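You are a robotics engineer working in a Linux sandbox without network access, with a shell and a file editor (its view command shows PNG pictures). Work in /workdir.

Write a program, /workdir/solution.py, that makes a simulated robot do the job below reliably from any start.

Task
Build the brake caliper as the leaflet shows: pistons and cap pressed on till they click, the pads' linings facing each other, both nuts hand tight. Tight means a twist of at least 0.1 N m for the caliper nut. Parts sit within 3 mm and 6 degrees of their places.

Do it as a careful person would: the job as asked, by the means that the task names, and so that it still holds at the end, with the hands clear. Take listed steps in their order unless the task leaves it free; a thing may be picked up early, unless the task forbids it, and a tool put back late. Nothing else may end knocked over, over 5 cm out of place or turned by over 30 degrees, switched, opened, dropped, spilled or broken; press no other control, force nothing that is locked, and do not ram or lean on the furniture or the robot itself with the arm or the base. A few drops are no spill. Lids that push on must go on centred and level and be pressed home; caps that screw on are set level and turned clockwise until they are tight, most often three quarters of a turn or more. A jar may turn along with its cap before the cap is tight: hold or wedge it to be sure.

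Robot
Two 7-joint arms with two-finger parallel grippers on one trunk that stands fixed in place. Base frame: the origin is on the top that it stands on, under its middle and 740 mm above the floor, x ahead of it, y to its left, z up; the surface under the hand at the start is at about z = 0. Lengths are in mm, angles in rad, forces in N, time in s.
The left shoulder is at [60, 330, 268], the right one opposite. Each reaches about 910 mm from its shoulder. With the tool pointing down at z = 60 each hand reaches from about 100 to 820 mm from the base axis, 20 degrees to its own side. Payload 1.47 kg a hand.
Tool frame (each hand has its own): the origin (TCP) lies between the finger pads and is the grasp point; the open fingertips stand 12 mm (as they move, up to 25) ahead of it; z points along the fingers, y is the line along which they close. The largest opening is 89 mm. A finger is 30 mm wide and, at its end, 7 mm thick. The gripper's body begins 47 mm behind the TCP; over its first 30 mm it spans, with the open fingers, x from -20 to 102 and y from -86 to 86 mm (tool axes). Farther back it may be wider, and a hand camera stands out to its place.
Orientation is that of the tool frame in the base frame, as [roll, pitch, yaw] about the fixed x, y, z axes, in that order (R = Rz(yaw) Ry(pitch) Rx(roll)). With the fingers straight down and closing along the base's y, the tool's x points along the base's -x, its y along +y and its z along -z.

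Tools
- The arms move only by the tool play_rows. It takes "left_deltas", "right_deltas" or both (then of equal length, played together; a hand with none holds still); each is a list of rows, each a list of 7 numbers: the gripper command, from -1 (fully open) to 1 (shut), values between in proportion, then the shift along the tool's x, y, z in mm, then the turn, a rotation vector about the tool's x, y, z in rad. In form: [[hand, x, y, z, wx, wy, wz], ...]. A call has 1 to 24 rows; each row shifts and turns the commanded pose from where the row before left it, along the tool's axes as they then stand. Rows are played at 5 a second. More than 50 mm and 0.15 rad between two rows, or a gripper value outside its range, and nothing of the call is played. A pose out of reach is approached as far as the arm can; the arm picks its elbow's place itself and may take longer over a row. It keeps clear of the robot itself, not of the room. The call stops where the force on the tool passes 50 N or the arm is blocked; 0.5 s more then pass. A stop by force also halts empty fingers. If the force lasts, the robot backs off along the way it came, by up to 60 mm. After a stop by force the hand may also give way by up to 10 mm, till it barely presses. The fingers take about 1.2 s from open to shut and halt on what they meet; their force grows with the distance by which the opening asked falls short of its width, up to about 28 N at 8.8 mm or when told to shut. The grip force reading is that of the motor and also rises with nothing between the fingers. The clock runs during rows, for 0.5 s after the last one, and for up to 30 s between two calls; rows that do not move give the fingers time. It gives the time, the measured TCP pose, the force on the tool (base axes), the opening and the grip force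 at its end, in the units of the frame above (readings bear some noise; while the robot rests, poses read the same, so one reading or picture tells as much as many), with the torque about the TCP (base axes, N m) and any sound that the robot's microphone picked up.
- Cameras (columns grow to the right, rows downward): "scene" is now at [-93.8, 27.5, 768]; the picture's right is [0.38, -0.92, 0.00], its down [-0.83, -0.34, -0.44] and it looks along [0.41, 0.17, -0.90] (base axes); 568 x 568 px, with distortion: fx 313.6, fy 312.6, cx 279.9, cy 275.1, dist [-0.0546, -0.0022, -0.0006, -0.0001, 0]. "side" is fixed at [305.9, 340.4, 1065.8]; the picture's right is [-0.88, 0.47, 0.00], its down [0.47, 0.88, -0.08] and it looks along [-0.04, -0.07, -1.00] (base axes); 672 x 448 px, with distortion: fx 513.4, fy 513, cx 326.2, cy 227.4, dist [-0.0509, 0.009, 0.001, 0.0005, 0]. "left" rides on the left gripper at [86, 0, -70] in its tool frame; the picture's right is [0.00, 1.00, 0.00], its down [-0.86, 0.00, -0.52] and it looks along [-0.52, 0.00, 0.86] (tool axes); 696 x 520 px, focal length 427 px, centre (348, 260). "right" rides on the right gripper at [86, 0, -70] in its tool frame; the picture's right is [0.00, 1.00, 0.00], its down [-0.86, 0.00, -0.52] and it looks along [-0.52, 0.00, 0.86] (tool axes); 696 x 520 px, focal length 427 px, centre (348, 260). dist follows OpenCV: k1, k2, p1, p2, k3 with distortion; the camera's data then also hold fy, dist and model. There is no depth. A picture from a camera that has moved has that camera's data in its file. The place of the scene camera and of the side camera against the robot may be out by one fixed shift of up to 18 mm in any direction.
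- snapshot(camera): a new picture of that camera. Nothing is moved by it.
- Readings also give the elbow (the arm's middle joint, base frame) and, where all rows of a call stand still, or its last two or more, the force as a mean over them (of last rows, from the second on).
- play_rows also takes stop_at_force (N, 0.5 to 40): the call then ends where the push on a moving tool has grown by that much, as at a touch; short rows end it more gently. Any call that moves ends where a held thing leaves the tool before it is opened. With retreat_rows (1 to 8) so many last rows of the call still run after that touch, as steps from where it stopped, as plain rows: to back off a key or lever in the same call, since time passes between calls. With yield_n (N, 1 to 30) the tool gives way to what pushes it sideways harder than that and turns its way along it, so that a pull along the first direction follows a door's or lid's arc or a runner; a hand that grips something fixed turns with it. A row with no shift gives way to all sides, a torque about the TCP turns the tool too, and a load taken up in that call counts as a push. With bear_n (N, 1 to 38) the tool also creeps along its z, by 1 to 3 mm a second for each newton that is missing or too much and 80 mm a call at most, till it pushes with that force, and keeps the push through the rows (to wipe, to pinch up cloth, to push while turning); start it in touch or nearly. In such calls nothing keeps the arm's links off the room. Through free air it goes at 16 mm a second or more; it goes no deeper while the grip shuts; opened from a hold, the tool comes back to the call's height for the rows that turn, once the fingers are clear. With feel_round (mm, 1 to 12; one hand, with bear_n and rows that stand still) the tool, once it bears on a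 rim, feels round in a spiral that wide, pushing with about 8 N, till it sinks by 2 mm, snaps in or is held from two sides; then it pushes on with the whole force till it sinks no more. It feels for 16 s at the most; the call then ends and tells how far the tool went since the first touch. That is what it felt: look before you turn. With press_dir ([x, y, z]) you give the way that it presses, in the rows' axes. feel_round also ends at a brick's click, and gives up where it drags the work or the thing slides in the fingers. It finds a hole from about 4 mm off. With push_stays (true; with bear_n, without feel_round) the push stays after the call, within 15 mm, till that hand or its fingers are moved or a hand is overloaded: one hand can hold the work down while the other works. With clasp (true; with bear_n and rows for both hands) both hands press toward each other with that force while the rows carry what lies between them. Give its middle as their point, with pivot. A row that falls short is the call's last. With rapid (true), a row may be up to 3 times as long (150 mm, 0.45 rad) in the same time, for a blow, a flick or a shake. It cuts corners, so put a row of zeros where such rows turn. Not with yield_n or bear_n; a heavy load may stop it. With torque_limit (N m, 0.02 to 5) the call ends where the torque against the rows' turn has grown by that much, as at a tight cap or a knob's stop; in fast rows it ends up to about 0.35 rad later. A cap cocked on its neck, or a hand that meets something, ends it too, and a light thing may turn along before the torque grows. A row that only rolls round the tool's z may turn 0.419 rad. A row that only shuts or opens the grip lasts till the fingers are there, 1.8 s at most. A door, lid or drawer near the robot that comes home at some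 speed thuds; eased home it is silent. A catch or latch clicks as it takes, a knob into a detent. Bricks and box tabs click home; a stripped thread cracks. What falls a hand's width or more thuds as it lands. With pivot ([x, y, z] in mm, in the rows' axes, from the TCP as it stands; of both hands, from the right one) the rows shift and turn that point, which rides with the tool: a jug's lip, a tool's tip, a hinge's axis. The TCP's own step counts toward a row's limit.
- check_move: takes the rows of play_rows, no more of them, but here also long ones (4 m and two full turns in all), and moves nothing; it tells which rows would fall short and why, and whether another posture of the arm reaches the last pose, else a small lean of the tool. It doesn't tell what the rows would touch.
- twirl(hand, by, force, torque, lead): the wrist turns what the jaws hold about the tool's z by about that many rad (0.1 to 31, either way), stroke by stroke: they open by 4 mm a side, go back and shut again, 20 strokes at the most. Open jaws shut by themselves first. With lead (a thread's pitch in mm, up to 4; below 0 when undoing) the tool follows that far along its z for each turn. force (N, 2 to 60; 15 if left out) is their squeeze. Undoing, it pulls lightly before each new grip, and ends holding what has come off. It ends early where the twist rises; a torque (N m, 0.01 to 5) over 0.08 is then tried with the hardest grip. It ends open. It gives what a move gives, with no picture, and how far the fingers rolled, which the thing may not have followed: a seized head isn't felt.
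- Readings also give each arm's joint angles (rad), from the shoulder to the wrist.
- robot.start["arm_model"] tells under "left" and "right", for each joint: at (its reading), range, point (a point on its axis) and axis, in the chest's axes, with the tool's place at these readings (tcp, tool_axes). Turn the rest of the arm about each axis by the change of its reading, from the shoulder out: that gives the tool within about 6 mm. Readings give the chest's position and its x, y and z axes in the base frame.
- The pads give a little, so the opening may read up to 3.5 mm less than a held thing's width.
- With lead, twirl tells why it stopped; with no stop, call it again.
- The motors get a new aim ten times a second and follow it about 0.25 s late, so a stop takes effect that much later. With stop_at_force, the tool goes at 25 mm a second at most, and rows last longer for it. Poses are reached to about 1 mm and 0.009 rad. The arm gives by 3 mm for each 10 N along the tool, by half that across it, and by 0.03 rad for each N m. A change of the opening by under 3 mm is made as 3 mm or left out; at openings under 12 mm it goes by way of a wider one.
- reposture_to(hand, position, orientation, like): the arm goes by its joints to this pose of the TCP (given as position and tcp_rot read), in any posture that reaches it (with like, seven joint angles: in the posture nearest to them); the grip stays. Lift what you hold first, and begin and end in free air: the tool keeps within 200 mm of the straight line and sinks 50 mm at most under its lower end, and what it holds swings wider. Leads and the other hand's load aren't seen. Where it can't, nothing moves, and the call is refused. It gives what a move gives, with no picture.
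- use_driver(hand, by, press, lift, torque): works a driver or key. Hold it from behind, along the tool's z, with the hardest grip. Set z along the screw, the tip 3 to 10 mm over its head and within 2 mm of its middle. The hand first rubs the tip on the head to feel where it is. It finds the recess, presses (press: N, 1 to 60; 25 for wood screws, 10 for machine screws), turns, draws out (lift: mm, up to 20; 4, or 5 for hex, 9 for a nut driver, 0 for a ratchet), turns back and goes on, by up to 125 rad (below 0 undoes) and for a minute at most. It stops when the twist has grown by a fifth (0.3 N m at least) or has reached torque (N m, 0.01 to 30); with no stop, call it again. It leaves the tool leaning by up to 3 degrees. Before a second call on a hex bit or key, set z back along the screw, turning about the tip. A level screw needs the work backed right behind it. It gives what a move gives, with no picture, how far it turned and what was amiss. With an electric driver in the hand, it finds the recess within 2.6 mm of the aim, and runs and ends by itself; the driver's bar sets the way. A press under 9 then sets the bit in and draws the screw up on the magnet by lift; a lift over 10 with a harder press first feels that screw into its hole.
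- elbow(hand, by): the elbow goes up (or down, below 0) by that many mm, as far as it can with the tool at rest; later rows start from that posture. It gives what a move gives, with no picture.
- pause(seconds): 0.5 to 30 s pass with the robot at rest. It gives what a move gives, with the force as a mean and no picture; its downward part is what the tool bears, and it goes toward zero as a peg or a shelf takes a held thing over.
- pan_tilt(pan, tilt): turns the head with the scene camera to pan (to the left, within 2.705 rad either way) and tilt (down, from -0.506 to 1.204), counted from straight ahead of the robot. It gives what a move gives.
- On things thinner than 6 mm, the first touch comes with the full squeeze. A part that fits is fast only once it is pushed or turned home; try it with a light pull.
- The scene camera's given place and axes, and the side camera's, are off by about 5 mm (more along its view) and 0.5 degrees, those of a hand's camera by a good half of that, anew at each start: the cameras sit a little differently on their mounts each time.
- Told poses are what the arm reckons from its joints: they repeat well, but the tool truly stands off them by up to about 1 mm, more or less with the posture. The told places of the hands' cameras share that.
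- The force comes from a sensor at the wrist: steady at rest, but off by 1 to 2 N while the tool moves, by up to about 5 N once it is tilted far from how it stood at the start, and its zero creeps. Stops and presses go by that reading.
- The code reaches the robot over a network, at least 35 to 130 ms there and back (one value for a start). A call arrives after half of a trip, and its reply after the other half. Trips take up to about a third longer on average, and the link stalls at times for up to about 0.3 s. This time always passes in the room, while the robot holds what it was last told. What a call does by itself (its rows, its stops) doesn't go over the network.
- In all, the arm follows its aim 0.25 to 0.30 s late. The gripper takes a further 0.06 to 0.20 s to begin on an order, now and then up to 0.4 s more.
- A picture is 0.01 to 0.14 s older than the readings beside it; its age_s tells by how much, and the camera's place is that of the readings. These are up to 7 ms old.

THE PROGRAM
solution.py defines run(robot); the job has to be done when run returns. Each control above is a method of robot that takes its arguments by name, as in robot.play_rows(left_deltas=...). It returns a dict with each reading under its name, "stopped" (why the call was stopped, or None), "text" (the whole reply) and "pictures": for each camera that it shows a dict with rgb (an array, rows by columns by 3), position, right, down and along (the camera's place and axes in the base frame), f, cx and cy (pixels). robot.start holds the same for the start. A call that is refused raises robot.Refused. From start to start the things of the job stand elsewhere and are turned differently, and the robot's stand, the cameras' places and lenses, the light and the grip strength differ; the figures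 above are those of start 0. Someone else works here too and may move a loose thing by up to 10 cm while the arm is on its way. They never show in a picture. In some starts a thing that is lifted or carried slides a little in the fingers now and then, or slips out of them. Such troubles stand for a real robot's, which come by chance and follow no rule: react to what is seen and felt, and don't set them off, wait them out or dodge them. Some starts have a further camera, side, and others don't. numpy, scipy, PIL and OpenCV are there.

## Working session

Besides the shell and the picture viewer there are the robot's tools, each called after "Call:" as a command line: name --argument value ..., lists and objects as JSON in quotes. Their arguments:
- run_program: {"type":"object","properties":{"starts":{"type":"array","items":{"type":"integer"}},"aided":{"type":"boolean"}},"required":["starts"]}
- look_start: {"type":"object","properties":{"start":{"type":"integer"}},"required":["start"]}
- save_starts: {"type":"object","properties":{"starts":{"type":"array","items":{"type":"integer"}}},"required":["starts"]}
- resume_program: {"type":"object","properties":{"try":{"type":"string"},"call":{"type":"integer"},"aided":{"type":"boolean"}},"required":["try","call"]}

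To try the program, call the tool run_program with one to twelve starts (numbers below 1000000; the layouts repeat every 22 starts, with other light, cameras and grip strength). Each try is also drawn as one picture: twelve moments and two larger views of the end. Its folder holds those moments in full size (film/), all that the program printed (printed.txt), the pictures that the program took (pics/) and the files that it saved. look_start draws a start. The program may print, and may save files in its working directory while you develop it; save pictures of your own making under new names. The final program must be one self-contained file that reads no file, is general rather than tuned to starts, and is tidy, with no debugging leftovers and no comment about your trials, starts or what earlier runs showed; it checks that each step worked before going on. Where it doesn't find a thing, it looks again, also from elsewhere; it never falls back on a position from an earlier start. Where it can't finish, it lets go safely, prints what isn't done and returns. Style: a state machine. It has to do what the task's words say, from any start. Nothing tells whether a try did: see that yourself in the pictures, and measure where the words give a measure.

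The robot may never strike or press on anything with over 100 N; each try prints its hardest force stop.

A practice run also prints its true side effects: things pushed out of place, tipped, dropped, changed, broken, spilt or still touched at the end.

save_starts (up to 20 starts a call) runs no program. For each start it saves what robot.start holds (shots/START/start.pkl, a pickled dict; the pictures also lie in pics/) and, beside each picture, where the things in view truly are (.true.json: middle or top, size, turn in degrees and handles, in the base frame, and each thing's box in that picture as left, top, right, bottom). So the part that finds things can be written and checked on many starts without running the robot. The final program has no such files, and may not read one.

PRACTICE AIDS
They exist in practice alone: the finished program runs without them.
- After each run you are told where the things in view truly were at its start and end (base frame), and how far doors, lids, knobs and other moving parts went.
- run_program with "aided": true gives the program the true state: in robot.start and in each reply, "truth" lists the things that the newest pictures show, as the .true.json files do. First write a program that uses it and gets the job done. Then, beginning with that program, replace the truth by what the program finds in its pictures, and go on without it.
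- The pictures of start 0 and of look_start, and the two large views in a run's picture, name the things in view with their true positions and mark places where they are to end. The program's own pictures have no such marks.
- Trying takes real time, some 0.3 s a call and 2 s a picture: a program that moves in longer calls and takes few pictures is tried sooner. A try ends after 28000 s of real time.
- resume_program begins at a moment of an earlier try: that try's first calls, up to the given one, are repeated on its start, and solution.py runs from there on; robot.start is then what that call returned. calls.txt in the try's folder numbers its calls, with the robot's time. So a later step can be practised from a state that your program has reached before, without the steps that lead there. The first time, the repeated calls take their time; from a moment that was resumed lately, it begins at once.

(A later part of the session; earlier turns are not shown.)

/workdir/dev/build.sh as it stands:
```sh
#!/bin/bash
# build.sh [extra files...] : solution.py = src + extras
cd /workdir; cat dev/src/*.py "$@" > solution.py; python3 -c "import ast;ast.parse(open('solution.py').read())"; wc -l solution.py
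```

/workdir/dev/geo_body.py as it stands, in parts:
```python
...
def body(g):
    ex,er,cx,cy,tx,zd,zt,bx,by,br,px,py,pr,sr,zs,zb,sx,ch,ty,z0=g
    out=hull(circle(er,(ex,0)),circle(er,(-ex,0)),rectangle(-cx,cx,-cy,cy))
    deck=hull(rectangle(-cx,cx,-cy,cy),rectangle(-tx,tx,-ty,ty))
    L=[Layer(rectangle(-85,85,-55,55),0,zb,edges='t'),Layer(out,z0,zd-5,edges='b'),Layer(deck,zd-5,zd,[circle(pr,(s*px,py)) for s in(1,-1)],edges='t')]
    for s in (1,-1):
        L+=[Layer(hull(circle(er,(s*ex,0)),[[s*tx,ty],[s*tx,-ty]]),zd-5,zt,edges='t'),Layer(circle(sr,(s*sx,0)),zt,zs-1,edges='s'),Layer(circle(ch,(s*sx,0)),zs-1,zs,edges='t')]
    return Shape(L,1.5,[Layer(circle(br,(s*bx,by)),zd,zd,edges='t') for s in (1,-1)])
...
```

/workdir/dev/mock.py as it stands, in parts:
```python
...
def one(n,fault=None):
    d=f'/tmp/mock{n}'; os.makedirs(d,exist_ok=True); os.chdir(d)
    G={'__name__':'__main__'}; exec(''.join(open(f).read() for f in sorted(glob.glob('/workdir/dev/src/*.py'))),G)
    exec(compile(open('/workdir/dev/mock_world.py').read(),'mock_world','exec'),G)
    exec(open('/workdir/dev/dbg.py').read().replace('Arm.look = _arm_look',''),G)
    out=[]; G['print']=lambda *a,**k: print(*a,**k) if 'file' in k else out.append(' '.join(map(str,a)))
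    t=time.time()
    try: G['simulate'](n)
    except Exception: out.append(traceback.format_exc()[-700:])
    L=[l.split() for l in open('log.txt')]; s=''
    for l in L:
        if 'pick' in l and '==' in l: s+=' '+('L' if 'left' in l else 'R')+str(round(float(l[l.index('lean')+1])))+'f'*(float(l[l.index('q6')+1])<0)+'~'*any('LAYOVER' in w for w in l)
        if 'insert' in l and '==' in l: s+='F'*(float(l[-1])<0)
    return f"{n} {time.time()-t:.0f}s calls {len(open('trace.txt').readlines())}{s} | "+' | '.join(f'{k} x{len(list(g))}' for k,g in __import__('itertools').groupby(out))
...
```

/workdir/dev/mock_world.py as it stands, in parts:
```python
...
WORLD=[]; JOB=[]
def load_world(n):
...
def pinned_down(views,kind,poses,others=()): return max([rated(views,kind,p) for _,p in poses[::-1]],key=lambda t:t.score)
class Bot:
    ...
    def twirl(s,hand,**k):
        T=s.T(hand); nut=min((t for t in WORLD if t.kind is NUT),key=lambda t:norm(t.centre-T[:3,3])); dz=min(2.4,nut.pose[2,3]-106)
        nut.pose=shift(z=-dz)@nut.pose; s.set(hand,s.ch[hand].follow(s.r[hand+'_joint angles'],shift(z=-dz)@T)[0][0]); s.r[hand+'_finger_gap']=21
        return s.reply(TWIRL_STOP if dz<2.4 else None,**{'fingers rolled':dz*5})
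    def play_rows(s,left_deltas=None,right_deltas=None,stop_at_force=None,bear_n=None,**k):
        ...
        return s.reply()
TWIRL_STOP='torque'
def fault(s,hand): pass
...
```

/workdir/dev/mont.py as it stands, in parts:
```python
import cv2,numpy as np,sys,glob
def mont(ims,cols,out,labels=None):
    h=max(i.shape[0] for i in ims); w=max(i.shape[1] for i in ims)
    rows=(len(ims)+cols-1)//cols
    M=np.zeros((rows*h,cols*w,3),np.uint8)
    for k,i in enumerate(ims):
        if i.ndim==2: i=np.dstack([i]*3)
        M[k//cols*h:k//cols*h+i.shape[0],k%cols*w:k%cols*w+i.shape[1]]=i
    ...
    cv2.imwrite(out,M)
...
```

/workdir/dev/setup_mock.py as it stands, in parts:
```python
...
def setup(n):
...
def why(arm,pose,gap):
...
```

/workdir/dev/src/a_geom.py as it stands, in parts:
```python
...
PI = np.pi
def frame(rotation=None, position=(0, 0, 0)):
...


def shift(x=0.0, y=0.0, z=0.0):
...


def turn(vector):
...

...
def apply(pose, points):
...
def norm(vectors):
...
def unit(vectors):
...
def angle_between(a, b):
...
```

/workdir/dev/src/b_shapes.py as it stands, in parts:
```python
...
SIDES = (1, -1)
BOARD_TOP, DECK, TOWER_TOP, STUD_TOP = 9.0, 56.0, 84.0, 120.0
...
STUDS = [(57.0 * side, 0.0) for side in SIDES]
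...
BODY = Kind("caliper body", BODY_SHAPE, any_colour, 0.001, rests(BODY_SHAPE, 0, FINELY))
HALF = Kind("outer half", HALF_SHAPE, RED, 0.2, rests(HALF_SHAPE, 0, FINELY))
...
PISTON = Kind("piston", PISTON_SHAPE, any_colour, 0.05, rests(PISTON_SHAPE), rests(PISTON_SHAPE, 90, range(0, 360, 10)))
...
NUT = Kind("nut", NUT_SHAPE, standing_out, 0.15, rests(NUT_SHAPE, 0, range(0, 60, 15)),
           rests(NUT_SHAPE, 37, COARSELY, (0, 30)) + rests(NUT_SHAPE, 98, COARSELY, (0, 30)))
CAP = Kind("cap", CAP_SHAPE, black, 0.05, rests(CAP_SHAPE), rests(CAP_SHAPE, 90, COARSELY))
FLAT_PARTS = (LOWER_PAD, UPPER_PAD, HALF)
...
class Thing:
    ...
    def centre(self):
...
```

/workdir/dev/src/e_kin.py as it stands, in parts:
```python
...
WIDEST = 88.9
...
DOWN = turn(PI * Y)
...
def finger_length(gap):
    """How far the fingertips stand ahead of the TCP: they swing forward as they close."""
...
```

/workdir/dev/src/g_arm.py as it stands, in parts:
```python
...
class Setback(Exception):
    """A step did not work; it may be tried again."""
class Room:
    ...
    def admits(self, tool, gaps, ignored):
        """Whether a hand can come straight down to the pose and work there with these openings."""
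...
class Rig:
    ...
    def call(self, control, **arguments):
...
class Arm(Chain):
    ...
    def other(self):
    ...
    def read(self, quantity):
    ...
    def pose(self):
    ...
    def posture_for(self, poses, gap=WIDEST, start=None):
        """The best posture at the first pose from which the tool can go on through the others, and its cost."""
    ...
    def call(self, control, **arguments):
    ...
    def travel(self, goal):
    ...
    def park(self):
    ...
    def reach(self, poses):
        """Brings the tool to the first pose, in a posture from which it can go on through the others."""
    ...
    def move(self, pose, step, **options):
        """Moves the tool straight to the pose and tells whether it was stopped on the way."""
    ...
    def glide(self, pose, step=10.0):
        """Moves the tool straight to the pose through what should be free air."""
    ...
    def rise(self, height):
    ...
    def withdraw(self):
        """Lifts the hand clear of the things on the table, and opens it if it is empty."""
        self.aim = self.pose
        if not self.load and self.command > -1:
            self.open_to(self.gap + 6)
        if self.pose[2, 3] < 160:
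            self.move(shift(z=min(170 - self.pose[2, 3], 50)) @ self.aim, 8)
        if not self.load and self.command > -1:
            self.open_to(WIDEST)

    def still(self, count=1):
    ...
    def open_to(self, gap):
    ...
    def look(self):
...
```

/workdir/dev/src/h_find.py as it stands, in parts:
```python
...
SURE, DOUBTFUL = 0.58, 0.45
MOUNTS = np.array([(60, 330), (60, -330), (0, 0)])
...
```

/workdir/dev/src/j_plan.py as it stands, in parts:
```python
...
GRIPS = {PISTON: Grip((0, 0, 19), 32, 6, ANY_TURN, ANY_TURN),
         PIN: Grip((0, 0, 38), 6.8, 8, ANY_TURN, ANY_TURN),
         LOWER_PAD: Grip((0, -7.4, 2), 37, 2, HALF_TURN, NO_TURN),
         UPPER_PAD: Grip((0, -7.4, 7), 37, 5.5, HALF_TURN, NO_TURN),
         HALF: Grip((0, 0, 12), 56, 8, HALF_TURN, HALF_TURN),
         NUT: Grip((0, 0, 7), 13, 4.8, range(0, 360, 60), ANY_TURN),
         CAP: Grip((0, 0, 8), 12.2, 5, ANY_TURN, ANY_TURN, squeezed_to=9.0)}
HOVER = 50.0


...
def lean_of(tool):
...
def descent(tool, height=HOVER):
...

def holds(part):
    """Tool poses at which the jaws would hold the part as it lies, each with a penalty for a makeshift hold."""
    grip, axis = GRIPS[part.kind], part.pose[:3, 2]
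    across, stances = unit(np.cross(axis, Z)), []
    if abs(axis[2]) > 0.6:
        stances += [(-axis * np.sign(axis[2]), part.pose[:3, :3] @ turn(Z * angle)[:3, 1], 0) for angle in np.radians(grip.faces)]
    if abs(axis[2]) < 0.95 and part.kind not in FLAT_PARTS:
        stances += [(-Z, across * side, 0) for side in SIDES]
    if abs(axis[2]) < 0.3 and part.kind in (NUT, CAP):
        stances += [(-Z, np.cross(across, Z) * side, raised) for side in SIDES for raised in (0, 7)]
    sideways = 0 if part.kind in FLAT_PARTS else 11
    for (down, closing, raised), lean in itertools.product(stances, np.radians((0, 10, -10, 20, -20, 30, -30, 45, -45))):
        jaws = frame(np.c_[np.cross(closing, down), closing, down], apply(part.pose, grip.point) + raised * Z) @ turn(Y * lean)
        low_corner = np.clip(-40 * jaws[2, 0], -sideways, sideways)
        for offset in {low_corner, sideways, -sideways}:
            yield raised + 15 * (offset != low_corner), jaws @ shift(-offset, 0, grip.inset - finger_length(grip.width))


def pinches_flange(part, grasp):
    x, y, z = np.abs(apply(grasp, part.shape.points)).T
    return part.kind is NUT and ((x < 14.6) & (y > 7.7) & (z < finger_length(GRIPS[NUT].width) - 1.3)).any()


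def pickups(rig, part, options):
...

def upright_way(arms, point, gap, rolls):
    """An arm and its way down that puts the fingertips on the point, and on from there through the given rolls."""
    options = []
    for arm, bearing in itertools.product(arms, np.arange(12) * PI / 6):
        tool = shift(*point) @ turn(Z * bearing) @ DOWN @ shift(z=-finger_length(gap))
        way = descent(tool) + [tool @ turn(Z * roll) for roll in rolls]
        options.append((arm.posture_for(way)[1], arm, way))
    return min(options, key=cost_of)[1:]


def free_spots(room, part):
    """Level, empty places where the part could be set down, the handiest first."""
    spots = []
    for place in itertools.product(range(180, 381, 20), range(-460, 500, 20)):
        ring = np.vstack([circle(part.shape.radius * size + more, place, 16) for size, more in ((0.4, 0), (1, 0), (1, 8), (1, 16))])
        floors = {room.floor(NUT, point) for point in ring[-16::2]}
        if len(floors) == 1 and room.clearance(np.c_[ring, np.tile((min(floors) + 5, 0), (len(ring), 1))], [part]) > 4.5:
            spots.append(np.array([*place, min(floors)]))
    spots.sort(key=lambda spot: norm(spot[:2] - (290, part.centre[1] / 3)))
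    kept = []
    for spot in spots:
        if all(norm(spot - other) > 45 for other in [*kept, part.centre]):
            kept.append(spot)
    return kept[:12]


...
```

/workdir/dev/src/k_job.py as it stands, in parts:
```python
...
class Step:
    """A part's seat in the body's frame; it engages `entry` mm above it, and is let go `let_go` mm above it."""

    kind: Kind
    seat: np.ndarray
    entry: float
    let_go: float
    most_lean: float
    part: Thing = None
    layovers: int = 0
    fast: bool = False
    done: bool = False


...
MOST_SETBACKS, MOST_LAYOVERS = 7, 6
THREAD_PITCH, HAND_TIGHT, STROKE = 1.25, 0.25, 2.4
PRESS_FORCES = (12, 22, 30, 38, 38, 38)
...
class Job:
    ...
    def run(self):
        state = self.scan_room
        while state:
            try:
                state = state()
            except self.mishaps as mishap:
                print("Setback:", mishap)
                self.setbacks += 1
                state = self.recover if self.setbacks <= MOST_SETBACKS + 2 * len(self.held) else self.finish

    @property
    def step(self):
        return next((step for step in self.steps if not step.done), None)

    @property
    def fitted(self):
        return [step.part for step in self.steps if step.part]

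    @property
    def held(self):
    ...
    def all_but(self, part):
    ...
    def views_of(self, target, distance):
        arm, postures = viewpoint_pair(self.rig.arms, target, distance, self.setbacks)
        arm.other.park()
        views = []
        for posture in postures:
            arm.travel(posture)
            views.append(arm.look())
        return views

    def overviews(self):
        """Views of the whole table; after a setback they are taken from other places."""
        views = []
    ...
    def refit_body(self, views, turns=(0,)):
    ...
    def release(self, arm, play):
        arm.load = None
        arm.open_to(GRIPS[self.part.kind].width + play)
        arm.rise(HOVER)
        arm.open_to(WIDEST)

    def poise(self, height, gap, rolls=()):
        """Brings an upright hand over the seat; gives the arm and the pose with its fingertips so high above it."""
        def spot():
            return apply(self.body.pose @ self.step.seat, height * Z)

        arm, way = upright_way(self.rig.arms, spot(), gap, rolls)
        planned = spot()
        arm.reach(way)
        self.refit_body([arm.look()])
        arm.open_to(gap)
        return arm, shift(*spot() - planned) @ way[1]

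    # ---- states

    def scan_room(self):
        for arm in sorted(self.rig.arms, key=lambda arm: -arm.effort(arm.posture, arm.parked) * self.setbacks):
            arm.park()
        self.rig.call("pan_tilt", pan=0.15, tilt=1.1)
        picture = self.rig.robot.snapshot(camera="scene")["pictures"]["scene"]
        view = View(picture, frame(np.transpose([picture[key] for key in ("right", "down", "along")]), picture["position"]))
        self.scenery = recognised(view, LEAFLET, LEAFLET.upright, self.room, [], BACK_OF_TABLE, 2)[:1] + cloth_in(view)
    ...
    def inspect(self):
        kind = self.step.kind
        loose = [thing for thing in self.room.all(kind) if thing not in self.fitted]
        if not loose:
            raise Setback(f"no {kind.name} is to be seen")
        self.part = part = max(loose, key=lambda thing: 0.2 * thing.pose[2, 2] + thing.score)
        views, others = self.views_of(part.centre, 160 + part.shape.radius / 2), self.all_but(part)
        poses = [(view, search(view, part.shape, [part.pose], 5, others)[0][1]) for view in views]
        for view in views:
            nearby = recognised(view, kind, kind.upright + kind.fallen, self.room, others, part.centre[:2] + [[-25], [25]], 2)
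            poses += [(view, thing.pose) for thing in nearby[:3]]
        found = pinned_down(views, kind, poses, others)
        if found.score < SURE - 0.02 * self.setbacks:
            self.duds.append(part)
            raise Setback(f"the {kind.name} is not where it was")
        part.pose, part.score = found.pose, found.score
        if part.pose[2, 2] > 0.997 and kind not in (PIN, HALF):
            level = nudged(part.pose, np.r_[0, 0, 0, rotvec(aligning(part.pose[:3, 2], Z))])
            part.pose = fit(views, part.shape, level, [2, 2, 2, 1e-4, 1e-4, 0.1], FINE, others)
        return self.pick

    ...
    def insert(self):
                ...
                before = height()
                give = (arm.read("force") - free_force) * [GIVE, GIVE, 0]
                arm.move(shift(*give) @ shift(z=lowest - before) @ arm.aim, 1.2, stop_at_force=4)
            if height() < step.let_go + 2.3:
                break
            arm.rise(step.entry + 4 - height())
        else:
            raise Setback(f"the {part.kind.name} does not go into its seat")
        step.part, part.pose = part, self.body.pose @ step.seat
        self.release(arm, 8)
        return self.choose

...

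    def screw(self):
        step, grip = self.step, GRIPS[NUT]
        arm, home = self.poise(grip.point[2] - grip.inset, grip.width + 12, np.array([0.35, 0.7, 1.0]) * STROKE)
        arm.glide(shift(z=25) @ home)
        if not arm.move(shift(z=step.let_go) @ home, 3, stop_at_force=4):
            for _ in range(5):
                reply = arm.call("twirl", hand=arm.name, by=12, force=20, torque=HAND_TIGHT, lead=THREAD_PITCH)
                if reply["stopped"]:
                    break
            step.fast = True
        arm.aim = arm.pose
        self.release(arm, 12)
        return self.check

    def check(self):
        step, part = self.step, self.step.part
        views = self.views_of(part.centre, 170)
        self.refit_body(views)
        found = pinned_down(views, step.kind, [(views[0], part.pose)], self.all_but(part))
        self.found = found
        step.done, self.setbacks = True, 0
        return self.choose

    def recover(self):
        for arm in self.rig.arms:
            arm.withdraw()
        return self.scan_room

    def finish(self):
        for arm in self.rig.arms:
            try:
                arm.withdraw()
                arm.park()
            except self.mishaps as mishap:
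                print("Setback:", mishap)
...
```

```bash
cd /workdir && grep -n -i -E "check|pinned|TRUE" runs/015_start19/log.txt | cut -c1-220 | head -60; grep -n twirl -B1 -A1 runs/015_start19/trace.txt | cut -c1-260 | head -14; grep -n twirl runs/015_start19/calls.txt | cut -c1-300 | head
```

```text
10:127    TRUE body [268.0, 41.0] 37.0 ([18.6, -5.2, 57.0], 2)
15:154 check 0.91 [ 0.22  0.14  0.18  0.32 -0.3  46.07]
16:154    TRUE body [268.0, 41.0] 37.0 ([18.0, -6.0, 49.0], 0)
17:154 == check ok piston cpu 1
25:191    TRUE body [268.0, 41.0] 37.0 ([18.0, -6.0, 49.0], 0) ([-18.4, -6.2, 60.0], 1)
32:223 check 0.94 [   0.05    0.05    0.15   -0.31    0.53 -177.44]
33:223    TRUE body [268.0, 41.0] 37.0 ([18.0, -6.0, 49.0], 0) ([-18.4, -6.2, 49.0], 0)
34:223 == check ok pin cpu 1
42:263    TRUE body [268.0, 41.0] 37.0 ([25.6, 20.7, 61.0], 0)
45:276 check 0.88 [ -0.11   0.14   0.26  -0.19   0.11 -89.22]
46:276    TRUE body [268.0, 41.0] 37.0 ([25.6, 20.7, 61.0], 0)
47:276 == check ok pin cpu 1
55:316    TRUE body [268.0, 41.0] 37.0 ([25.6, 20.7, 61.0], 0) ([-25.8, 20.7, 61.0], 1)
58:334 check 0.83 [  0.01  -0.76   0.5    0.05  -0.33 -89.82]
59:334    TRUE body [268.0, 41.0] 37.0 ([25.6, 20.7, 61.0], 0) ([-26.4, 19.9, 61.0], 0)
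60:334 == check ok pad with its lining up cpu 1
68:383    TRUE body [268.0, 41.0] 37.0 ([-0.2, 1.4, 65.0], 0)
71:395 check 0.67 [-0.27  0.02  0.21 -0.04  0.08  0.26]
72:395    TRUE body [268.0, 41.0] 37.0 ([0.4, 2.2, 65.0], 0)
73:395 == check ok pad with its lining down cpu 1
81:433    TRUE body [268.0, 41.0] 37.0 ([0.4, 2.2, 65.0], 0) ([0.4, 2.2, 74.0], 180)
84:446 check 0.79 [ 0.07  0.24  0.16  0.6   0.72 -0.07]
85:446    TRUE body [268.0, 41.0] 37.0 ([0.4, 2.2, 65.0], 0) ([0.4, 2.2, 74.0], 180)
86:446 == check ok outer half cpu 1
94:494    TRUE body [268.0, 41.0] 37.0 ([-1.4, -0.2, 102.0], 0)
97:506 check 0.7 [-0.46 -0.64  0.15 -0.23 -0.24 -0.09]
98:506    TRUE body [268.0, 41.0] 37.0 ([-0.6, -0.8, 102.0], 0)
99:506 == check ok nut cpu 1
107:583    TRUE body [268.0, 41.0] 37.0 ([56.4, 0.1, 120.0], 0)
110:624    TRUE body [268.0, 41.0] 37.0 ([56.4, 0.1, 117.0], 0)
112:673    TRUE body [268.0, 41.0] 37.0 ([56.4, 0.1, 115.0], 0)
114:723    TRUE body [268.0, 41.0] 37.0 ([56.4, 0.1, 112.0], 0)
117:734 check 0.66 [  0.43  -0.2    0.57  -1.34  -2.73 -34.74]
118:734    TRUE body [268.0, 41.0] 37.0 ([56.4, 0.1, 112.0], 0)
119:734 == check ok nut cpu 1
127:782    TRUE body [268.0, 41.0] 37.0 ([56.4, 0.1, 112.0], 0) ([-56.4, -0.1, 120.0], 0)
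130:833    TRUE body [268.0, 41.0] 37.0 ([56.4, 0.1, 112.0], 0) ([-57.2, 0.5, 117.0], 0)
132:873    TRUE body [268.0, 41.0] 37.0 ([56.4, 0.1, 112.0], 0) ([-57.2, 0.5, 115.0], 0)
134:921    TRUE body [268.0, 41.0] 37.0 ([56.4, 0.1, 112.0], 0) ([-57.2, 0.5, 112.0], 0)
137:933 check 0.61 [  -0.08    0.23    0.6    -1.36    1.05 -139.59]
138:933    TRUE body [268.0, 41.0] 37.0 ([56.4, 0.1, 112.0], 0) ([-57.2, 0.5, 112.0], 0)
139:933 == check ok cap cpu 1
147:984    TRUE body [268.0, 41.0] 37.0 ([0.6, 0.8, 120.0], 1)
153:1011 check 0.72 [  2.31  -0.33   1.52  -1.23   4.   179.95]
154:1011    TRUE body [268.0, 41.0] 37.0 ([0.8, -0.6, 119.0], 0)
155:1011 == check ok  cpu 1
273-583.7 pause right {'seconds': 0.5} [359.0, -314.5, 360.0] F [-0.2, 0.4, -0.2] M [-0.06, -0.02, -0.01] gap 88.8 0.1   
274:623.9 twirl left {'by': 12, 'force': 20, 'torque': 0.25, 'lead': 1.25} [313.7, 75.9, 138.5] F [-0.1, 0.2, 0.1] M [-0.04, 0.0, 0.0] gap 21.3 0.0   {'fingers rolled': 12.008, 'strokes': 5}
275:673.4 twirl left {'by': 12, 'force': 20, 'torque': 0.25, 'lead': 1.25} [313.9, 76.1, 135.8] F [0.1, 0.0, 0.5] M [0.0, 0.02, 0.0] gap 21.3 0.0   {'fingers rolled': 12.008, 'strokes': 6}
276:723.2 twirl left {'by': 12, 'force': 20, 'torque': 0.25, 'lead': 1.25} [314.0, 76.5, 133.7] F [-0.2, 0.1, 0.3] M [-0.02, -0.03, 0.0] gap 21.3 0.0   {'fingers rolled': 12.008, 'strokes': 6}
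277-724.7 play_rows left {} [314.0, 76.5, 133.7] F [-0.3, 0.3, 0.1] M [-0.04, -0.05, 0.0] gap 25.2 0.0   
--
303-783.2 pause right {'seconds': 0.5} [359.0, -314.5, 360.0] F [-0.2, 0.2, -0.3] M [-0.05, -0.02, -0.01] gap 88.8 0.0   
304:832.8 twirl left {'by': 12, 'force': 20, 'torque': 0.25, 'lead': 1.25} [223.2, 6.3, 138.0] F [-0.2, 0.4, 0.2] M [-0.07, -0.02, 0.0] gap 21.3 0.1   {'fingers rolled': 12.008, 'strokes': 6}
305:873.1 twirl left {'by': 12, 'force': 20, 'torque': 0.25, 'lead': 1.25} [222.7, 6.7, 135.7] F [-0.4, 0.3, -0.1] M [-0.05, -0.04, 0.0] gap 21.3 0.1   {'fingers rolled': 12.008, 'strokes': 5}
306:921.3 twirl left {'by': 12, 'force': 20, 'torque': 0.25, 'lead': 1.25} [223.0, 6.7, 134.1] F [-0.5, -0.3, 1.4] M [-0.06, -0.05, -0.01] gap 21.3 0.0   {'fingers rolled': 12.008, 'strokes': 5}
307-922.8 play_rows left {} [223.1, 6.5, 133.9] F [-0.3, -0.5, 2.7] M [-0.05, -0.03, -0.01] gap 25.2 0.1   
341:341 623.9 s twirl
342:342 673.4 s twirl
343:343 723.2 s twirl
379:379 832.8 s twirl
380:380 873.1 s twirl
381:381 921.3 s twirl
```

```bash
cd /workdir && cat > solution.py <<'E'
def run(robot):
    def show(r):
        t=r['text']; print([l[:330] for l in t.split('\n') if not l.startswith(('right','chest','head','left_tcp','left_elbow'))], r['stopped'])
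    print(robot.start['left_joint angles'])
    show(robot.twirl(hand='left', by=1.2, force=20, torque=0.25, lead=1.25))
    show(robot.twirl(hand='left', by=12, force=20, torque=0.25, lead=1.25))
    show(robot.twirl(hand='left', by=3, force=20, torque=0.25, lead=1.25))
    robot.play_rows(left_deltas=[[1,0,0,0,0,0,0]])
    for i in range(5):
        r=robot.play_rows(left_deltas=[[1,0,0,0,0,0,0.03]]); print(r['left_moment'],r['left_force'],r['left_finger_gap'],r['left_joint angles'][6])
    robot.play_rows(left_deltas=[[0.5,0,0,0,0,0,0]])
E
```

```text
(no output)
```

Call:
resume_program --try "015_start19" --call 343

```text
start 19: the program ran to its end; ended at 808 s after 10 calls; force stops 0; side effects: none; picture: runs/020_start19/film.png
truly, at the start (base frame, mm): caliper body middle [268.0, 41.0, 60.0], turned 37.0 degrees; pad pin middle [227.0, 250.0, 32.0], turned -89.0 degrees; brake pad middle [322.0, 352.0, 23.0], turned -89.0 degrees; pad pin middle [228.0, 211.0, 32.0], turned -89.0 degrees; brake pad middle [324.0, 242.0, 23.0], turned 91.0 degrees; outer caliper half middle [341.0, -285.0, 28.0], turned -112.0 degrees; brake piston middle [225.0, 370.0, 20.0], turned -89.0 degrees; caliper nut middle [241.0, -205.0, 15.0], turned -44.0 degrees; brake piston middle [266.0, 202.0, 20.0], turned -92.0 degrees; caliper nut middle [210.0, -144.0, 15.0], turned -98.0 degrees; bleed nipple cap middle [219.0, -264.0, 16.0], turned -2.0 degrees; brake caliper leaflet middle [522.0, 191.0, 133.0], turned -94.0 degrees; orange t-shirt middle [517.0, -198.0, 44.0], its own corners (two of the hem, then the upper outer ends) [[423.0, -206.0, 4.0], [527.0, -179.0, 2.0], [436.0, -327.0, 12.0], [448.0, -138.0, 1.0]], the middle of its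 top edge [627.0, -230.0, 5.0], 12% lying open; brake pad board middle [277.0, 296.0, 12.0], turned -89.0 degrees; caliper parts board middle [288.0, -186.0, 9.0], turned -95.0 degrees
truly, at the end (base frame, mm): caliper body middle [268.0, 41.0, 60.0], turned 37.0 degrees; pad pin middle [276.0, 73.0, 61.0], turned -51.0 degrees; brake pad middle [267.0, 43.0, 65.0], turned 37.0 degrees; pad pin middle [235.0, 42.0, 61.0], turned -53.0 degrees; brake pad middle [267.0, 43.0, 74.0], turned -143.0 degrees; outer caliper half middle [268.0, 40.0, 102.0], turned 37.0 degrees; brake piston middle [286.0, 47.0, 49.0], turned -9.0 degrees; caliper nut middle [313.0, 75.0, 112.0], turned 82.0 degrees; brake piston middle [257.0, 25.0, 49.0], turned -54.0 degrees; caliper nut middle [210.0, -144.0, 15.0], turned -98.0 degrees; bleed nipple cap middle [219.0, -264.0, 16.0], turned -2.0 degrees; brake caliper leaflet middle [522.0, 191.0, 133.0], turned -94.0 degrees; brake pad board middle [277.0, 296.0, 12.0], turned -89.0 degrees; caliper parts board middle [288.0, -186.0, 9.0], turned -95.0 degrees; orange t-shirt middle [517.0, -198.0, 44.0], its own corners (two of the hem, then the upper outer ends) [[423.0, -206.0, 4.0], [527.0, -179.0, 2.0], [436.0, -327.0, 12.0], [448.0, -138.0, 1.0]], the middle of its top edge [627.0, -230.0, 5.0], 12% lying open
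[-2.796, 0.267, -2.714, 2.592, 0.197, 0.784, 0.33]
['time_s: 730.6', 'left_position: [314.0, 76.2, 133.6]', 'left_force: [0.0, 0.0, 0.3]', 'left_mean force: [-0.08, -0.02, 0.26]', 'left_moment: [0.01, 0.01, 0.0]', 'left_finger_gap: 21.3', 'left_grip_force: 0.1', 'left_joint angles: [-2.641, 0.253, -2.869, 2.595, 0.138, 0.775, -0.819]', 'fingers rolled: 1.204', 'strokes: 2'] None
['time_s: 791.2', 'left_position: [314.0, 76.3, 133.3]', 'left_force: [-0.2, 0.1, 0.1]', 'left_mean force: [-0.09, -0.02, 0.19]', 'left_moment: [-0.02, -0.03, 0.01]', 'left_finger_gap: 20.4', 'left_grip_force: 0.1', 'left_joint angles: [-2.937, 0.279, -2.567, 2.583, 0.237, 0.799, 1.269]', 'fingers rolled: 3.56', 'strokes: 8', 'stopped: the twist at the wrist rose to the torque asked for'] the twist at the wrist rose to the torque asked for
['time_s: 801.0', 'left_position: [313.6, 76.3, 132.9]', 'left_force: [-0.2, 0.2, 0.2]', 'left_mean force: [-0.24, -0.05, 0.15]', 'left_moment: [-0.03, -0.02, 0.01]', 'left_finger_gap: 22.7', 'left_grip_force: 0.0', 'left_joint angles: [-2.545, 0.239, -2.962, 2.587, 0.089, 0.784, -1.62]', 'fingers rolled: 3.002', 'strokes: 2'] None
[-0.11, -0.04, 0.22] [-0.3, 0.4, 0.4] 13.7 -1.635
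[-0.02, 0.03, 0.17] [-0.1, 0.3, 0.7] 14.0 -1.682
[0.03, 0.05, 0.22] [0.5, 0.2, 0.4] 14.0 -1.71
[-0.05, 0.0, 0.24] [0.3, 0.0, 0.2] 14.0 -1.738
[-0.02, -0.04, 0.23] [2.2, 0.5, 0.6] 14.3 -1.758
```

```bash
cd /workdir
sed -n 1,200p dev/common.py | grep -n "parts" ; cat > /tmp/t1.py <<'E'
import sys; sys.path.insert(0,'/workdir/dev')
from setup_mock import *
np.set_printoptions(precision=1,suppress=True)
job=setup(21)
part=[t for t in WORLD if t.kind is HALF][0]; job.room.things.append(part)
print(part.centre, np.degrees(angle_between(part.pose[:3,2],Z)), [(t.kind.name,t.centre) for t in WORLD if norm(t.centre-part.centre)<130])
for pen,tool in holds(part):
    print(round(np.degrees(lean_of(tool))), job.room.admits(tool,(56,64),[part]), [why(a,tool,73) for a in job.rig.arms],end=' | ')
print()
job=setup(12)
part=[t for t in WORLD if t.kind is NUT and t.pose[2,2]<.5][0]
print(part.centre,part.pose[:3,2])
for pen,tool in holds(part):
    if job.room.admits(tool,(13,21),[part]):
        w=[why(a,t,22) for a in job.rig.arms for t in descent(tool)]
        if any(x!='no ik' and int(x.split('@')[0])>-12 for x in w): print(pen,tool[:3,2],tool[:3,0],w)
E
python3 /tmp/t1.py
```

```text
20:def _parts():
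22:    s=s.replace('return np.min([','return np.array([').replace('], axis=0)',']).T').replace('def spare','def parts')
23:    exec('if 1:\n'+s,globals()); Arm.parts=parts
24:_parts()
[264.  54.  27.] 0.0 [('outer half', array([264.,  54.,  27.])), ('nut', array([136.,  45.,  15.])), ('nut', array([214., -59.,  15.])), ('parts board', array([225., -15.,   9.]))]
0 False ['38@0f', '38@0'] | 10 False ['38@0f', '38@0'] | 10 False ['38@0f', '38@0'] | 20 False ['38@0', '38@0'] | 20 False ['38@0', '38@0'] | 30 False ['38@0', '38@0'] | 30 False ['31@7f', '31@7'] | 45 False ['2@7', '2@7'] | 45 False ['21@7f', '21@7'] | 0 False ['38@0', '38@0'] | 10 False ['38@0', '38@0'] | 10 False ['38@0', '38@0'] | 20 False ['38@0', '38@0'] | 20 False ['38@0', '38@0'] | 30 False ['31@7f', '31@7f'] | 30 False ['38@0', '38@0'] | 45 False ['21@7', '21@7'] | 45 False ['2@7', '2@7'] | 
[ 133.  -254.     8.6] [ 1.   0.  -0.2]
0 [-0.2  0.  -1. ] [ 1.   0.  -0.2] ['-13@4', '-13@4', '-10@2f', '-10@2f']
0 [-0.3  0.  -0.9] [ 0.9  0.  -0.3] ['-5@4', '-6@4', '-2@2f', '-3@2f']
0 [-0.5  0.  -0.9] [ 0.9  0.  -0.5] ['-4@4', '-5@4', '-1@2f', '-2@2f']
0 [-0.7  0.  -0.7] [-0.7  0.   0.7] ['-1@4', '-2@4', '2@2f', '1@2f']
7 [ 0.  -0.2 -1. ] [ 0.   1.  -0.2] ['-29@4', '-25@4', '-11@2f', '-11@2f']
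7 [ 0.  -0.3 -0.9] [ 0.   0.9 -0.3] ['-14@4', '-5@4', '-1@2f', '-2@2f']
7 [ 0.  -0.5 -0.9] [ 0.   0.9 -0.5] ['-3@4f', '-4@4f', '0@2f', '-1@2f']
```

```bash
cd /workdir && python3 - <<'E'
import json,glob,cv2,numpy as np
print(glob.glob('shots/21/pics/*.png'))
for f in glob.glob('shots/21/pics/*.true.json'):
    for t in json.load(open(f))['things']:
        if 'half' in t['name'] or 'parts board' in t['name']: print(f[-20:],{k:t[k] for k in t if k in('name','centre','yaw','tilt','foot_top_z','box')})
im=cv2.imread(glob.glob('shots/21/pics/*right.png')[0]); cv2.imwrite('v/a.png',im)
E
```

```text
['shots/21/pics/000_scene.png', 'shots/21/pics/000_left.png', 'shots/21/pics/000_right.png', 'shots/21/pics/000_side.png']
s/000_side.true.json {'name': 'outer caliper half', 'centre': [264.0, 54.0, 27.0], 'yaw': -10.0, 'tilt': 0, 'foot_top_z': [9.0, 45.0], 'box': [198, 152, 274, 190]}
s/000_side.true.json {'name': 'caliper parts board', 'centre': [225.0, -15.0, 9.0], 'yaw': -90.0, 'tilt': 0, 'foot_top_z': [0.0, 18.0], 'box': [187, 85, 302, 194]}
/000_scene.true.json {'name': 'outer caliper half', 'centre': [264.0, 54.0, 27.0], 'yaw': -10.0, 'tilt': 0, 'foot_top_z': [9.0, 45.0], 'box': [300, 262, 332, 306]}
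/000_scene.true.json {'name': 'caliper parts board', 'centre': [225.0, -15.0, 9.0], 'yaw': -90.0, 'tilt': 0, 'foot_top_z': [0.0, 18.0], 'box': [291, 270, 373, 346]}
/000_right.true.json {'name': 'outer caliper half', 'centre': [264.0, 54.0, 27.0], 'yaw': -10.0, 'tilt': 0, 'foot_top_z': [9.0, 45.0]}
/000_right.true.json {'name': 'caliper parts board', 'centre': [225.0, -15.0, 9.0], 'yaw': -90.0, 'tilt': 0, 'foot_top_z': [0.0, 18.0]}
s/000_left.true.json {'name': 'outer caliper half', 'centre': [264.0, 54.0, 27.0], 'yaw': -10.0, 'tilt': 0, 'foot_top_z': [9.0, 45.0]}
s/000_left.true.json {'name': 'caliper parts board', 'centre': [225.0, -15.0, 9.0], 'yaw': -90.0, 'tilt': 0, 'foot_top_z': [0.0, 18.0]}
```

View /workdir/v/a.png

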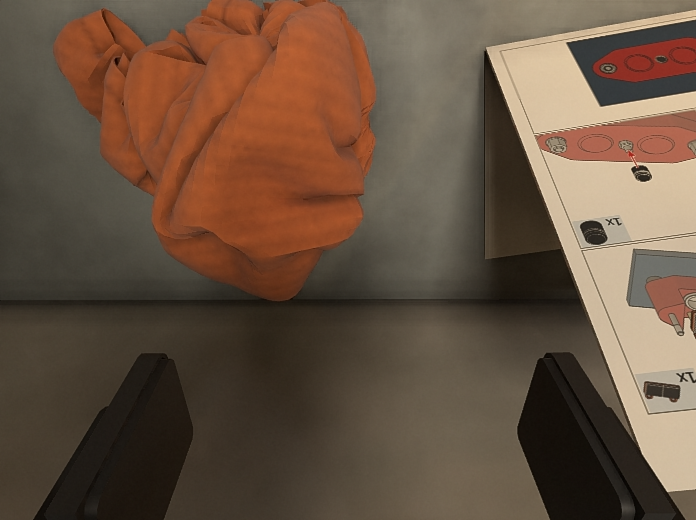

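```bash
cd /workdir && python3 - <<'E'
import re
p='dev/src/j_plan.py'; s=open(p).read()
old=s[s.index('def holds(part):'):s.index('def pinches_flange')]
new='''def holds(part):
    """Tool poses at which the jaws would hold the part as it lies, each with a penalty for a makeshift hold."""
    grip, axis = GRIPS[part.kind], part.pose[:3, 2]
    across, stances = unit(np.cross(axis, Z)), []
    if abs(axis[2]) > 0.6:
        stances += [(-axis * np.sign(axis[2]), part.pose[:3, :3] @ turn(Z * angle)[:3, 1], raised)
                    for angle in np.radians(grip.faces) for raised in {0, 7 * (part.kind is HALF)}]
    if abs(axis[2]) < 0.95 and part.kind not in FLAT_PARTS:
        stances += [(-Z, across * side, 0) for side in SIDES]
    if abs(axis[2]) < 0.3 and part.kind in (NUT, CAP):
        stances += [(-Z, np.cross(across, Z) * side, raised) for side in SIDES for raised in (0, 7)]
    sideways = 0 if part.kind in FLAT_PARTS else 11
    skews = (0, 20, -20) if part.kind is NUT else (0,)
    for (down, closing, raised), lean, skew in itertools.product(stances, LEANS, skews):
        jaws = frame(np.c_[np.cross(closing, down), closing, down], apply(part.pose, grip.point) + raised * Z)
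        jaws = jaws @ turn(Z * np.radians(skew)) @ turn(Y * lean)
        low_corner = np.clip(-40 * jaws[2, 0], -sideways, sideways)
        for offset in {low_corner, sideways, -sideways}:
            penalty = raised + 15 * (offset != low_corner) + 2 * abs(skew)
            yield penalty, jaws @ shift(-offset, 0, grip.inset - finger_length(grip.width))


'''
s=s.replace(old,new).replace('HOVER = 50.0\n','LEANS = np.radians((0, 10, -10, 20, -20, 30, -30, 45, -45))\nHOVER = 50.0\n')
old=s[s.index('def upright_way'):s.index('def free_spots')]
new='''def upright_way(arms, point, gap, strokes):
    """An arm and its way down that puts the fingertips on the point, with room to roll by the first stroke that fits."""
    for stroke in strokes:
        options = []
        for arm, bearing in itertools.product(arms, np.arange(12) * PI / 6):
            tool = shift(*point) @ turn(Z * bearing) @ DOWN @ shift(z=-finger_length(gap))
            rolls = [tool @ turn(Z * stroke * share) for share in (0.25, 0.5, -0.25, -0.5) if stroke]
            options.append((arm.posture_for(descent(tool) + rolls, gap)[1], arm, descent(tool) + rolls))
        cost, arm, way = min(options, key=cost_of)
        if cost < np.inf:
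            return arm, way
    raise Setback("neither hand can stand upright there")


'''
s=s.replace(old,new)
open(p,'w').write(s)

p='dev/src/k_job.py'; s=open(p).read()
old=s[s.index('    def poise'):s.index('    # ---- states')]
new='''    def poise(self, height, gap, strokes=(0,)):
        """Brings an upright hand over the seat; gives the arm and the pose with its fingertips so high above it."""
        def spot():
            return apply(self.body.pose @ self.step.seat, height * Z)

        planned = spot()
        arm, way = upright_way(self.rig.arms, planned, gap + 1, strokes)
        arm.open_to(gap)
        arm.reach(way)
        self.refit_body([arm.look()])
        return arm, shift(*spot() - planned) @ way[1]

'''
s=s.replace(old,new)
old=s[s.index('    def screw'):s.index('    def recover')]
new='''    def screw(self):
        step, grip = self.step, GRIPS[NUT]
        arm, home = self.poise(grip.point[2] - grip.inset, grip.width + 12, STROKES)
        arm.glide(shift(z=25) @ home)
        if not arm.move(shift(z=min(step.lift, step.let_go)) @ home, 3, stop_at_force=4):
            for _ in range(5):
                stop = arm.call("twirl", hand=arm.name, by=12, force=20, torque=HAND_TIGHT, lead=THREAD_PITCH)["stopped"]
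                if stop:
                    step.fast = "rose to the torque" in stop
                    break
        arm.aim = arm.pose
        self.release(arm, 12)
        return self.check

    def check(self):
        step, part = self.step, self.step.part
        views = self.views_of(part.centre, 170)
        self.refit_body(views)
        found = pinned_down(views, step.kind, [(view, shift(z=lift) @ part.pose) for view in views for lift in (0, 8)], self.all_but(part))
        *aside, step.lift = found.centre - part.centre
        tilt = angle_between(found.pose[:3, 2], Z)
        if found.score < DOUBTFUL:
            step.part, step.fast = None, False
            raise Setback(f"the {part.kind.name} is not in its seat")
        if norm(np.array(aside)) > 3.5 or tilt > 0.14 or step.lift > step.let_go + 3:
            step.part, step.fast, part.pose = None, False, found.pose
            return self.retry(f"the {part.kind.name} sits wrongly")
        if part.kind in (PISTON, NUT, CAP) and (step.lift > 2.5 or not step.fast):
            step.fast = False
            return self.retry(f"the {part.kind.name} is not fast")
        step.done, self.setbacks = True, 0
        return self.choose

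'''
s=s.replace(old,new)
s=s.replace('THREAD_PITCH, HAND_TIGHT, STROKE = 1.25, 0.25, 2.4','THREAD_PITCH, HAND_TIGHT, STROKES = 1.25, 0.2, (2.4, 1.2, 0.5)')
old=s[s.index('            except self.mishaps as mishap:\n                print("Setback:", mishap)\n                self.setbacks'):s.index('    @property\n    def step')]
new='''            except self.mishaps as mishap:
                state = self.retry(mishap, self.recover)

    def retry(self, reason, state=None):
        print("Setback:", reason)
        self.setbacks += 1
        return (state or self.choose) if self.setbacks <= MOST_SETBACKS + 2 * len(self.held) else self.finish

'''
s=s.replace(old,new)
s=s.replace('''        arm.rise(HOVER)
        arm.open_to(WIDEST)

    def poise''','''        arm.rise(HOVER)

    def poise''').replace('''        arm.rise(HOVER)
        arm.open_to(WIDEST)
        return self.check''','''        arm.rise(HOVER)
        return self.check''').replace('''            arm.travel(posture)
            views.append(arm.look())
        return views

    def overviews''','''            arm.travel(posture)
            arm.open_to(WIDEST)
            views.append(arm.look())
        return views

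    def overviews''')
open(p,'w').write(s)
E
grep -n "open_to" dev/src/*.py
```

```text
dev/src/g_arm.py:245:            self.open_to(self.gap + 6)
dev/src/g_arm.py:249:            self.open_to(WIDEST)
dev/src/g_arm.py:254:    def open_to(self, gap):
dev/src/k_job.py:84:            arm.open_to(WIDEST)
dev/src/k_job.py:143:        arm.open_to(GRIPS[self.part.kind].width + play)
dev/src/k_job.py:153:        arm.open_to(gap)
dev/src/k_job.py:229:        arm.open_to(plan.opening)
dev/src/k_job.py:241:        arm.open_to(grip.squeezed_to)
```

```bash
cd /workdir && python3 - <<'E'
p='dev/src/k_job.py'; s=open(p).read()
old=s[s.index('        arm.other.park()\n        views = []'):s.index('    def overviews')]
s=s.replace(old,'        return [arm.look_from(posture) for posture in postures]\n\n')
s=s.replace('''                    arm.other.park()
                    arm.travel(posture)
                    views.append(arm.look())
''','''                    views.append(arm.look_from(posture))
''')
s=s.replace('    layovers: int = 0\n','    lift: float = 0.0\n    layovers: int = 0\n')
s=s.replace('step.part, part.pose = part, self.body.pose @ step.seat','step.part, step.lift, part.pose = part, step.let_go, self.body.pose @ step.seat')
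s=s.replace('key=lambda thing: 0.2 * thing.pose[2, 2] + thing.score)','key=lambda thing: (thing.centre[2] > DECK - 10, 0.2 * thing.pose[2, 2] + thing.score))')
open(p,'w').write(s)
p='dev/src/g_arm.py'; s=open(p).read()
s+='''
    def look_from(self, posture):
        self.other.park()
        self.travel(posture)
        if not self.load and self.command > -1:
            self.open_to(WIDEST)
        return self.look()
'''
s=s.replace('''            self.move(shift(z=min(170 - self.pose[2, 3], 50)) @ self.aim, 8)
        if not self.load and self.command > -1:
            self.open_to(WIDEST)
''','''            self.move(shift(z=min(170 - self.pose[2, 3], 50)) @ self.aim, 8)
''')
open(p,'w').write(s)
p='dev/mock_world.py'; s=open(p).read()
s=s.replace("TWIRL_STOP='torque'","TWIRL_STOP='the twist at the wrist rose to the torque asked for'")
open(p,'w').write(s)
E
python3 dev/mock.py 1 16 11 5 12 21 8 17 18
```

```text
1 53s calls 392 L0F L10 L10 L20 L0F L10 R12 R0 R0 R0 | The caliper is built. x1
16 82s calls 415 L0 L10 L20 L20 L0 L0 L11 L0 L10~ R0~ R10 R0 | The caliper is built. x1
11 52s calls 393 L0 L10 L20 L20 L0 L0 L12 R0 L55 R10 | The caliper is built. x1
5 64s calls 418 L0 L10F L20 L20 L0F R10 R17 R0 L20 L0 | The caliper is built. x1
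12 70s calls 436 R0 R0 R10 R10 R0 L0 R8 L10 R30~ R0~ R0 L0 | The caliper is built. x1
21 66s calls 495 L0F L10 L20 L20 L0F R10 R0 R10 | Setback: neither hand can stand upright there x8 | Not done: nut, nut, cap x1
8 58s calls 407 L20 R0 R10 R10 R0 R0 L5 L0 R20f~ L0 L10 | The caliper is built. x1
17 80s calls 453 R0 R0 R10 R10 L0 L0 R13 L0 L30~ L20~ L10~ R0 L0 | The caliper is built. x1
18 103s calls 434 R10 R0 R10 R10 R0 R0 L9 L20 L30~ L30~ L0~ L0 L10 | The caliper is built. x1
```

```bash
cd /workdir && cat > /tmp/t1.py <<'E'
import sys; sys.path.insert(0,'/workdir/dev')
from setup_mock import *
np.set_printoptions(precision=0,suppress=True)
for n in range(22):
    WORLD.clear(); load_world(n); b=[t for t in WORLD if t.kind is BODY][0]
    d=[norm(MOUNTS-apply(b.pose,[*s,0])[:2]).min() for s in STUDS]; print(n,int(min(d)),end='; ')
print()
job=setup(21)
for s in STUDS:
    pt=apply(job.body.pose,[*s,108]); print(pt)
    if norm(MOUNTS-pt[:2]).min()>170: continue
    for lean in (0,):
      for a in job.rig.arms:
        print(a.name,[why(a,shift(*pt)@turn(Z*b)@DOWN@shift(z=-25),26) for b in np.arange(12)*PI/6])
E
python3 /tmp/t1.py
```

```text
0 203; 1 144; 2 188; 3 180; 4 193; 5 138; 6 163; 7 207; 8 205; 9 156; 10 157; 11 178; 12 192; 13 211; 14 282; 15 173; 16 158; 17 190; 18 165; 19 222; 20 184; 21 137; 
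[178. 260. 108.]
left ['-18@2f', '4@2f', '-3@2f', '6@9f', '3@2f', '-4@2f', '4@2f', '5@2f', '-3@2f', '5@9f', '-21@2f', '-46@2f']
right ['-21@4', '-6@4', '-6@4', '-3@4', '-12@4', '-7@4', '-3@4', '-6@4', '-6@4', '-12@4', '-37@4', '-49@4']
[188. 146. 108.]
```

```bash
cd /workdir && sed -i 's/(2.4, 1.2, 0.5)/(2.4, 1.2, 0.5, 0)/' dev/src/k_job.py && python3 dev/mock.py 21 && dev/build.sh dev/dbg.py
```

```text
21 59s calls 421 L0F L10 L20 L20 L0F R10 R0 R10 L0 L0 | The caliper is built. x1
1739 solution.py
```

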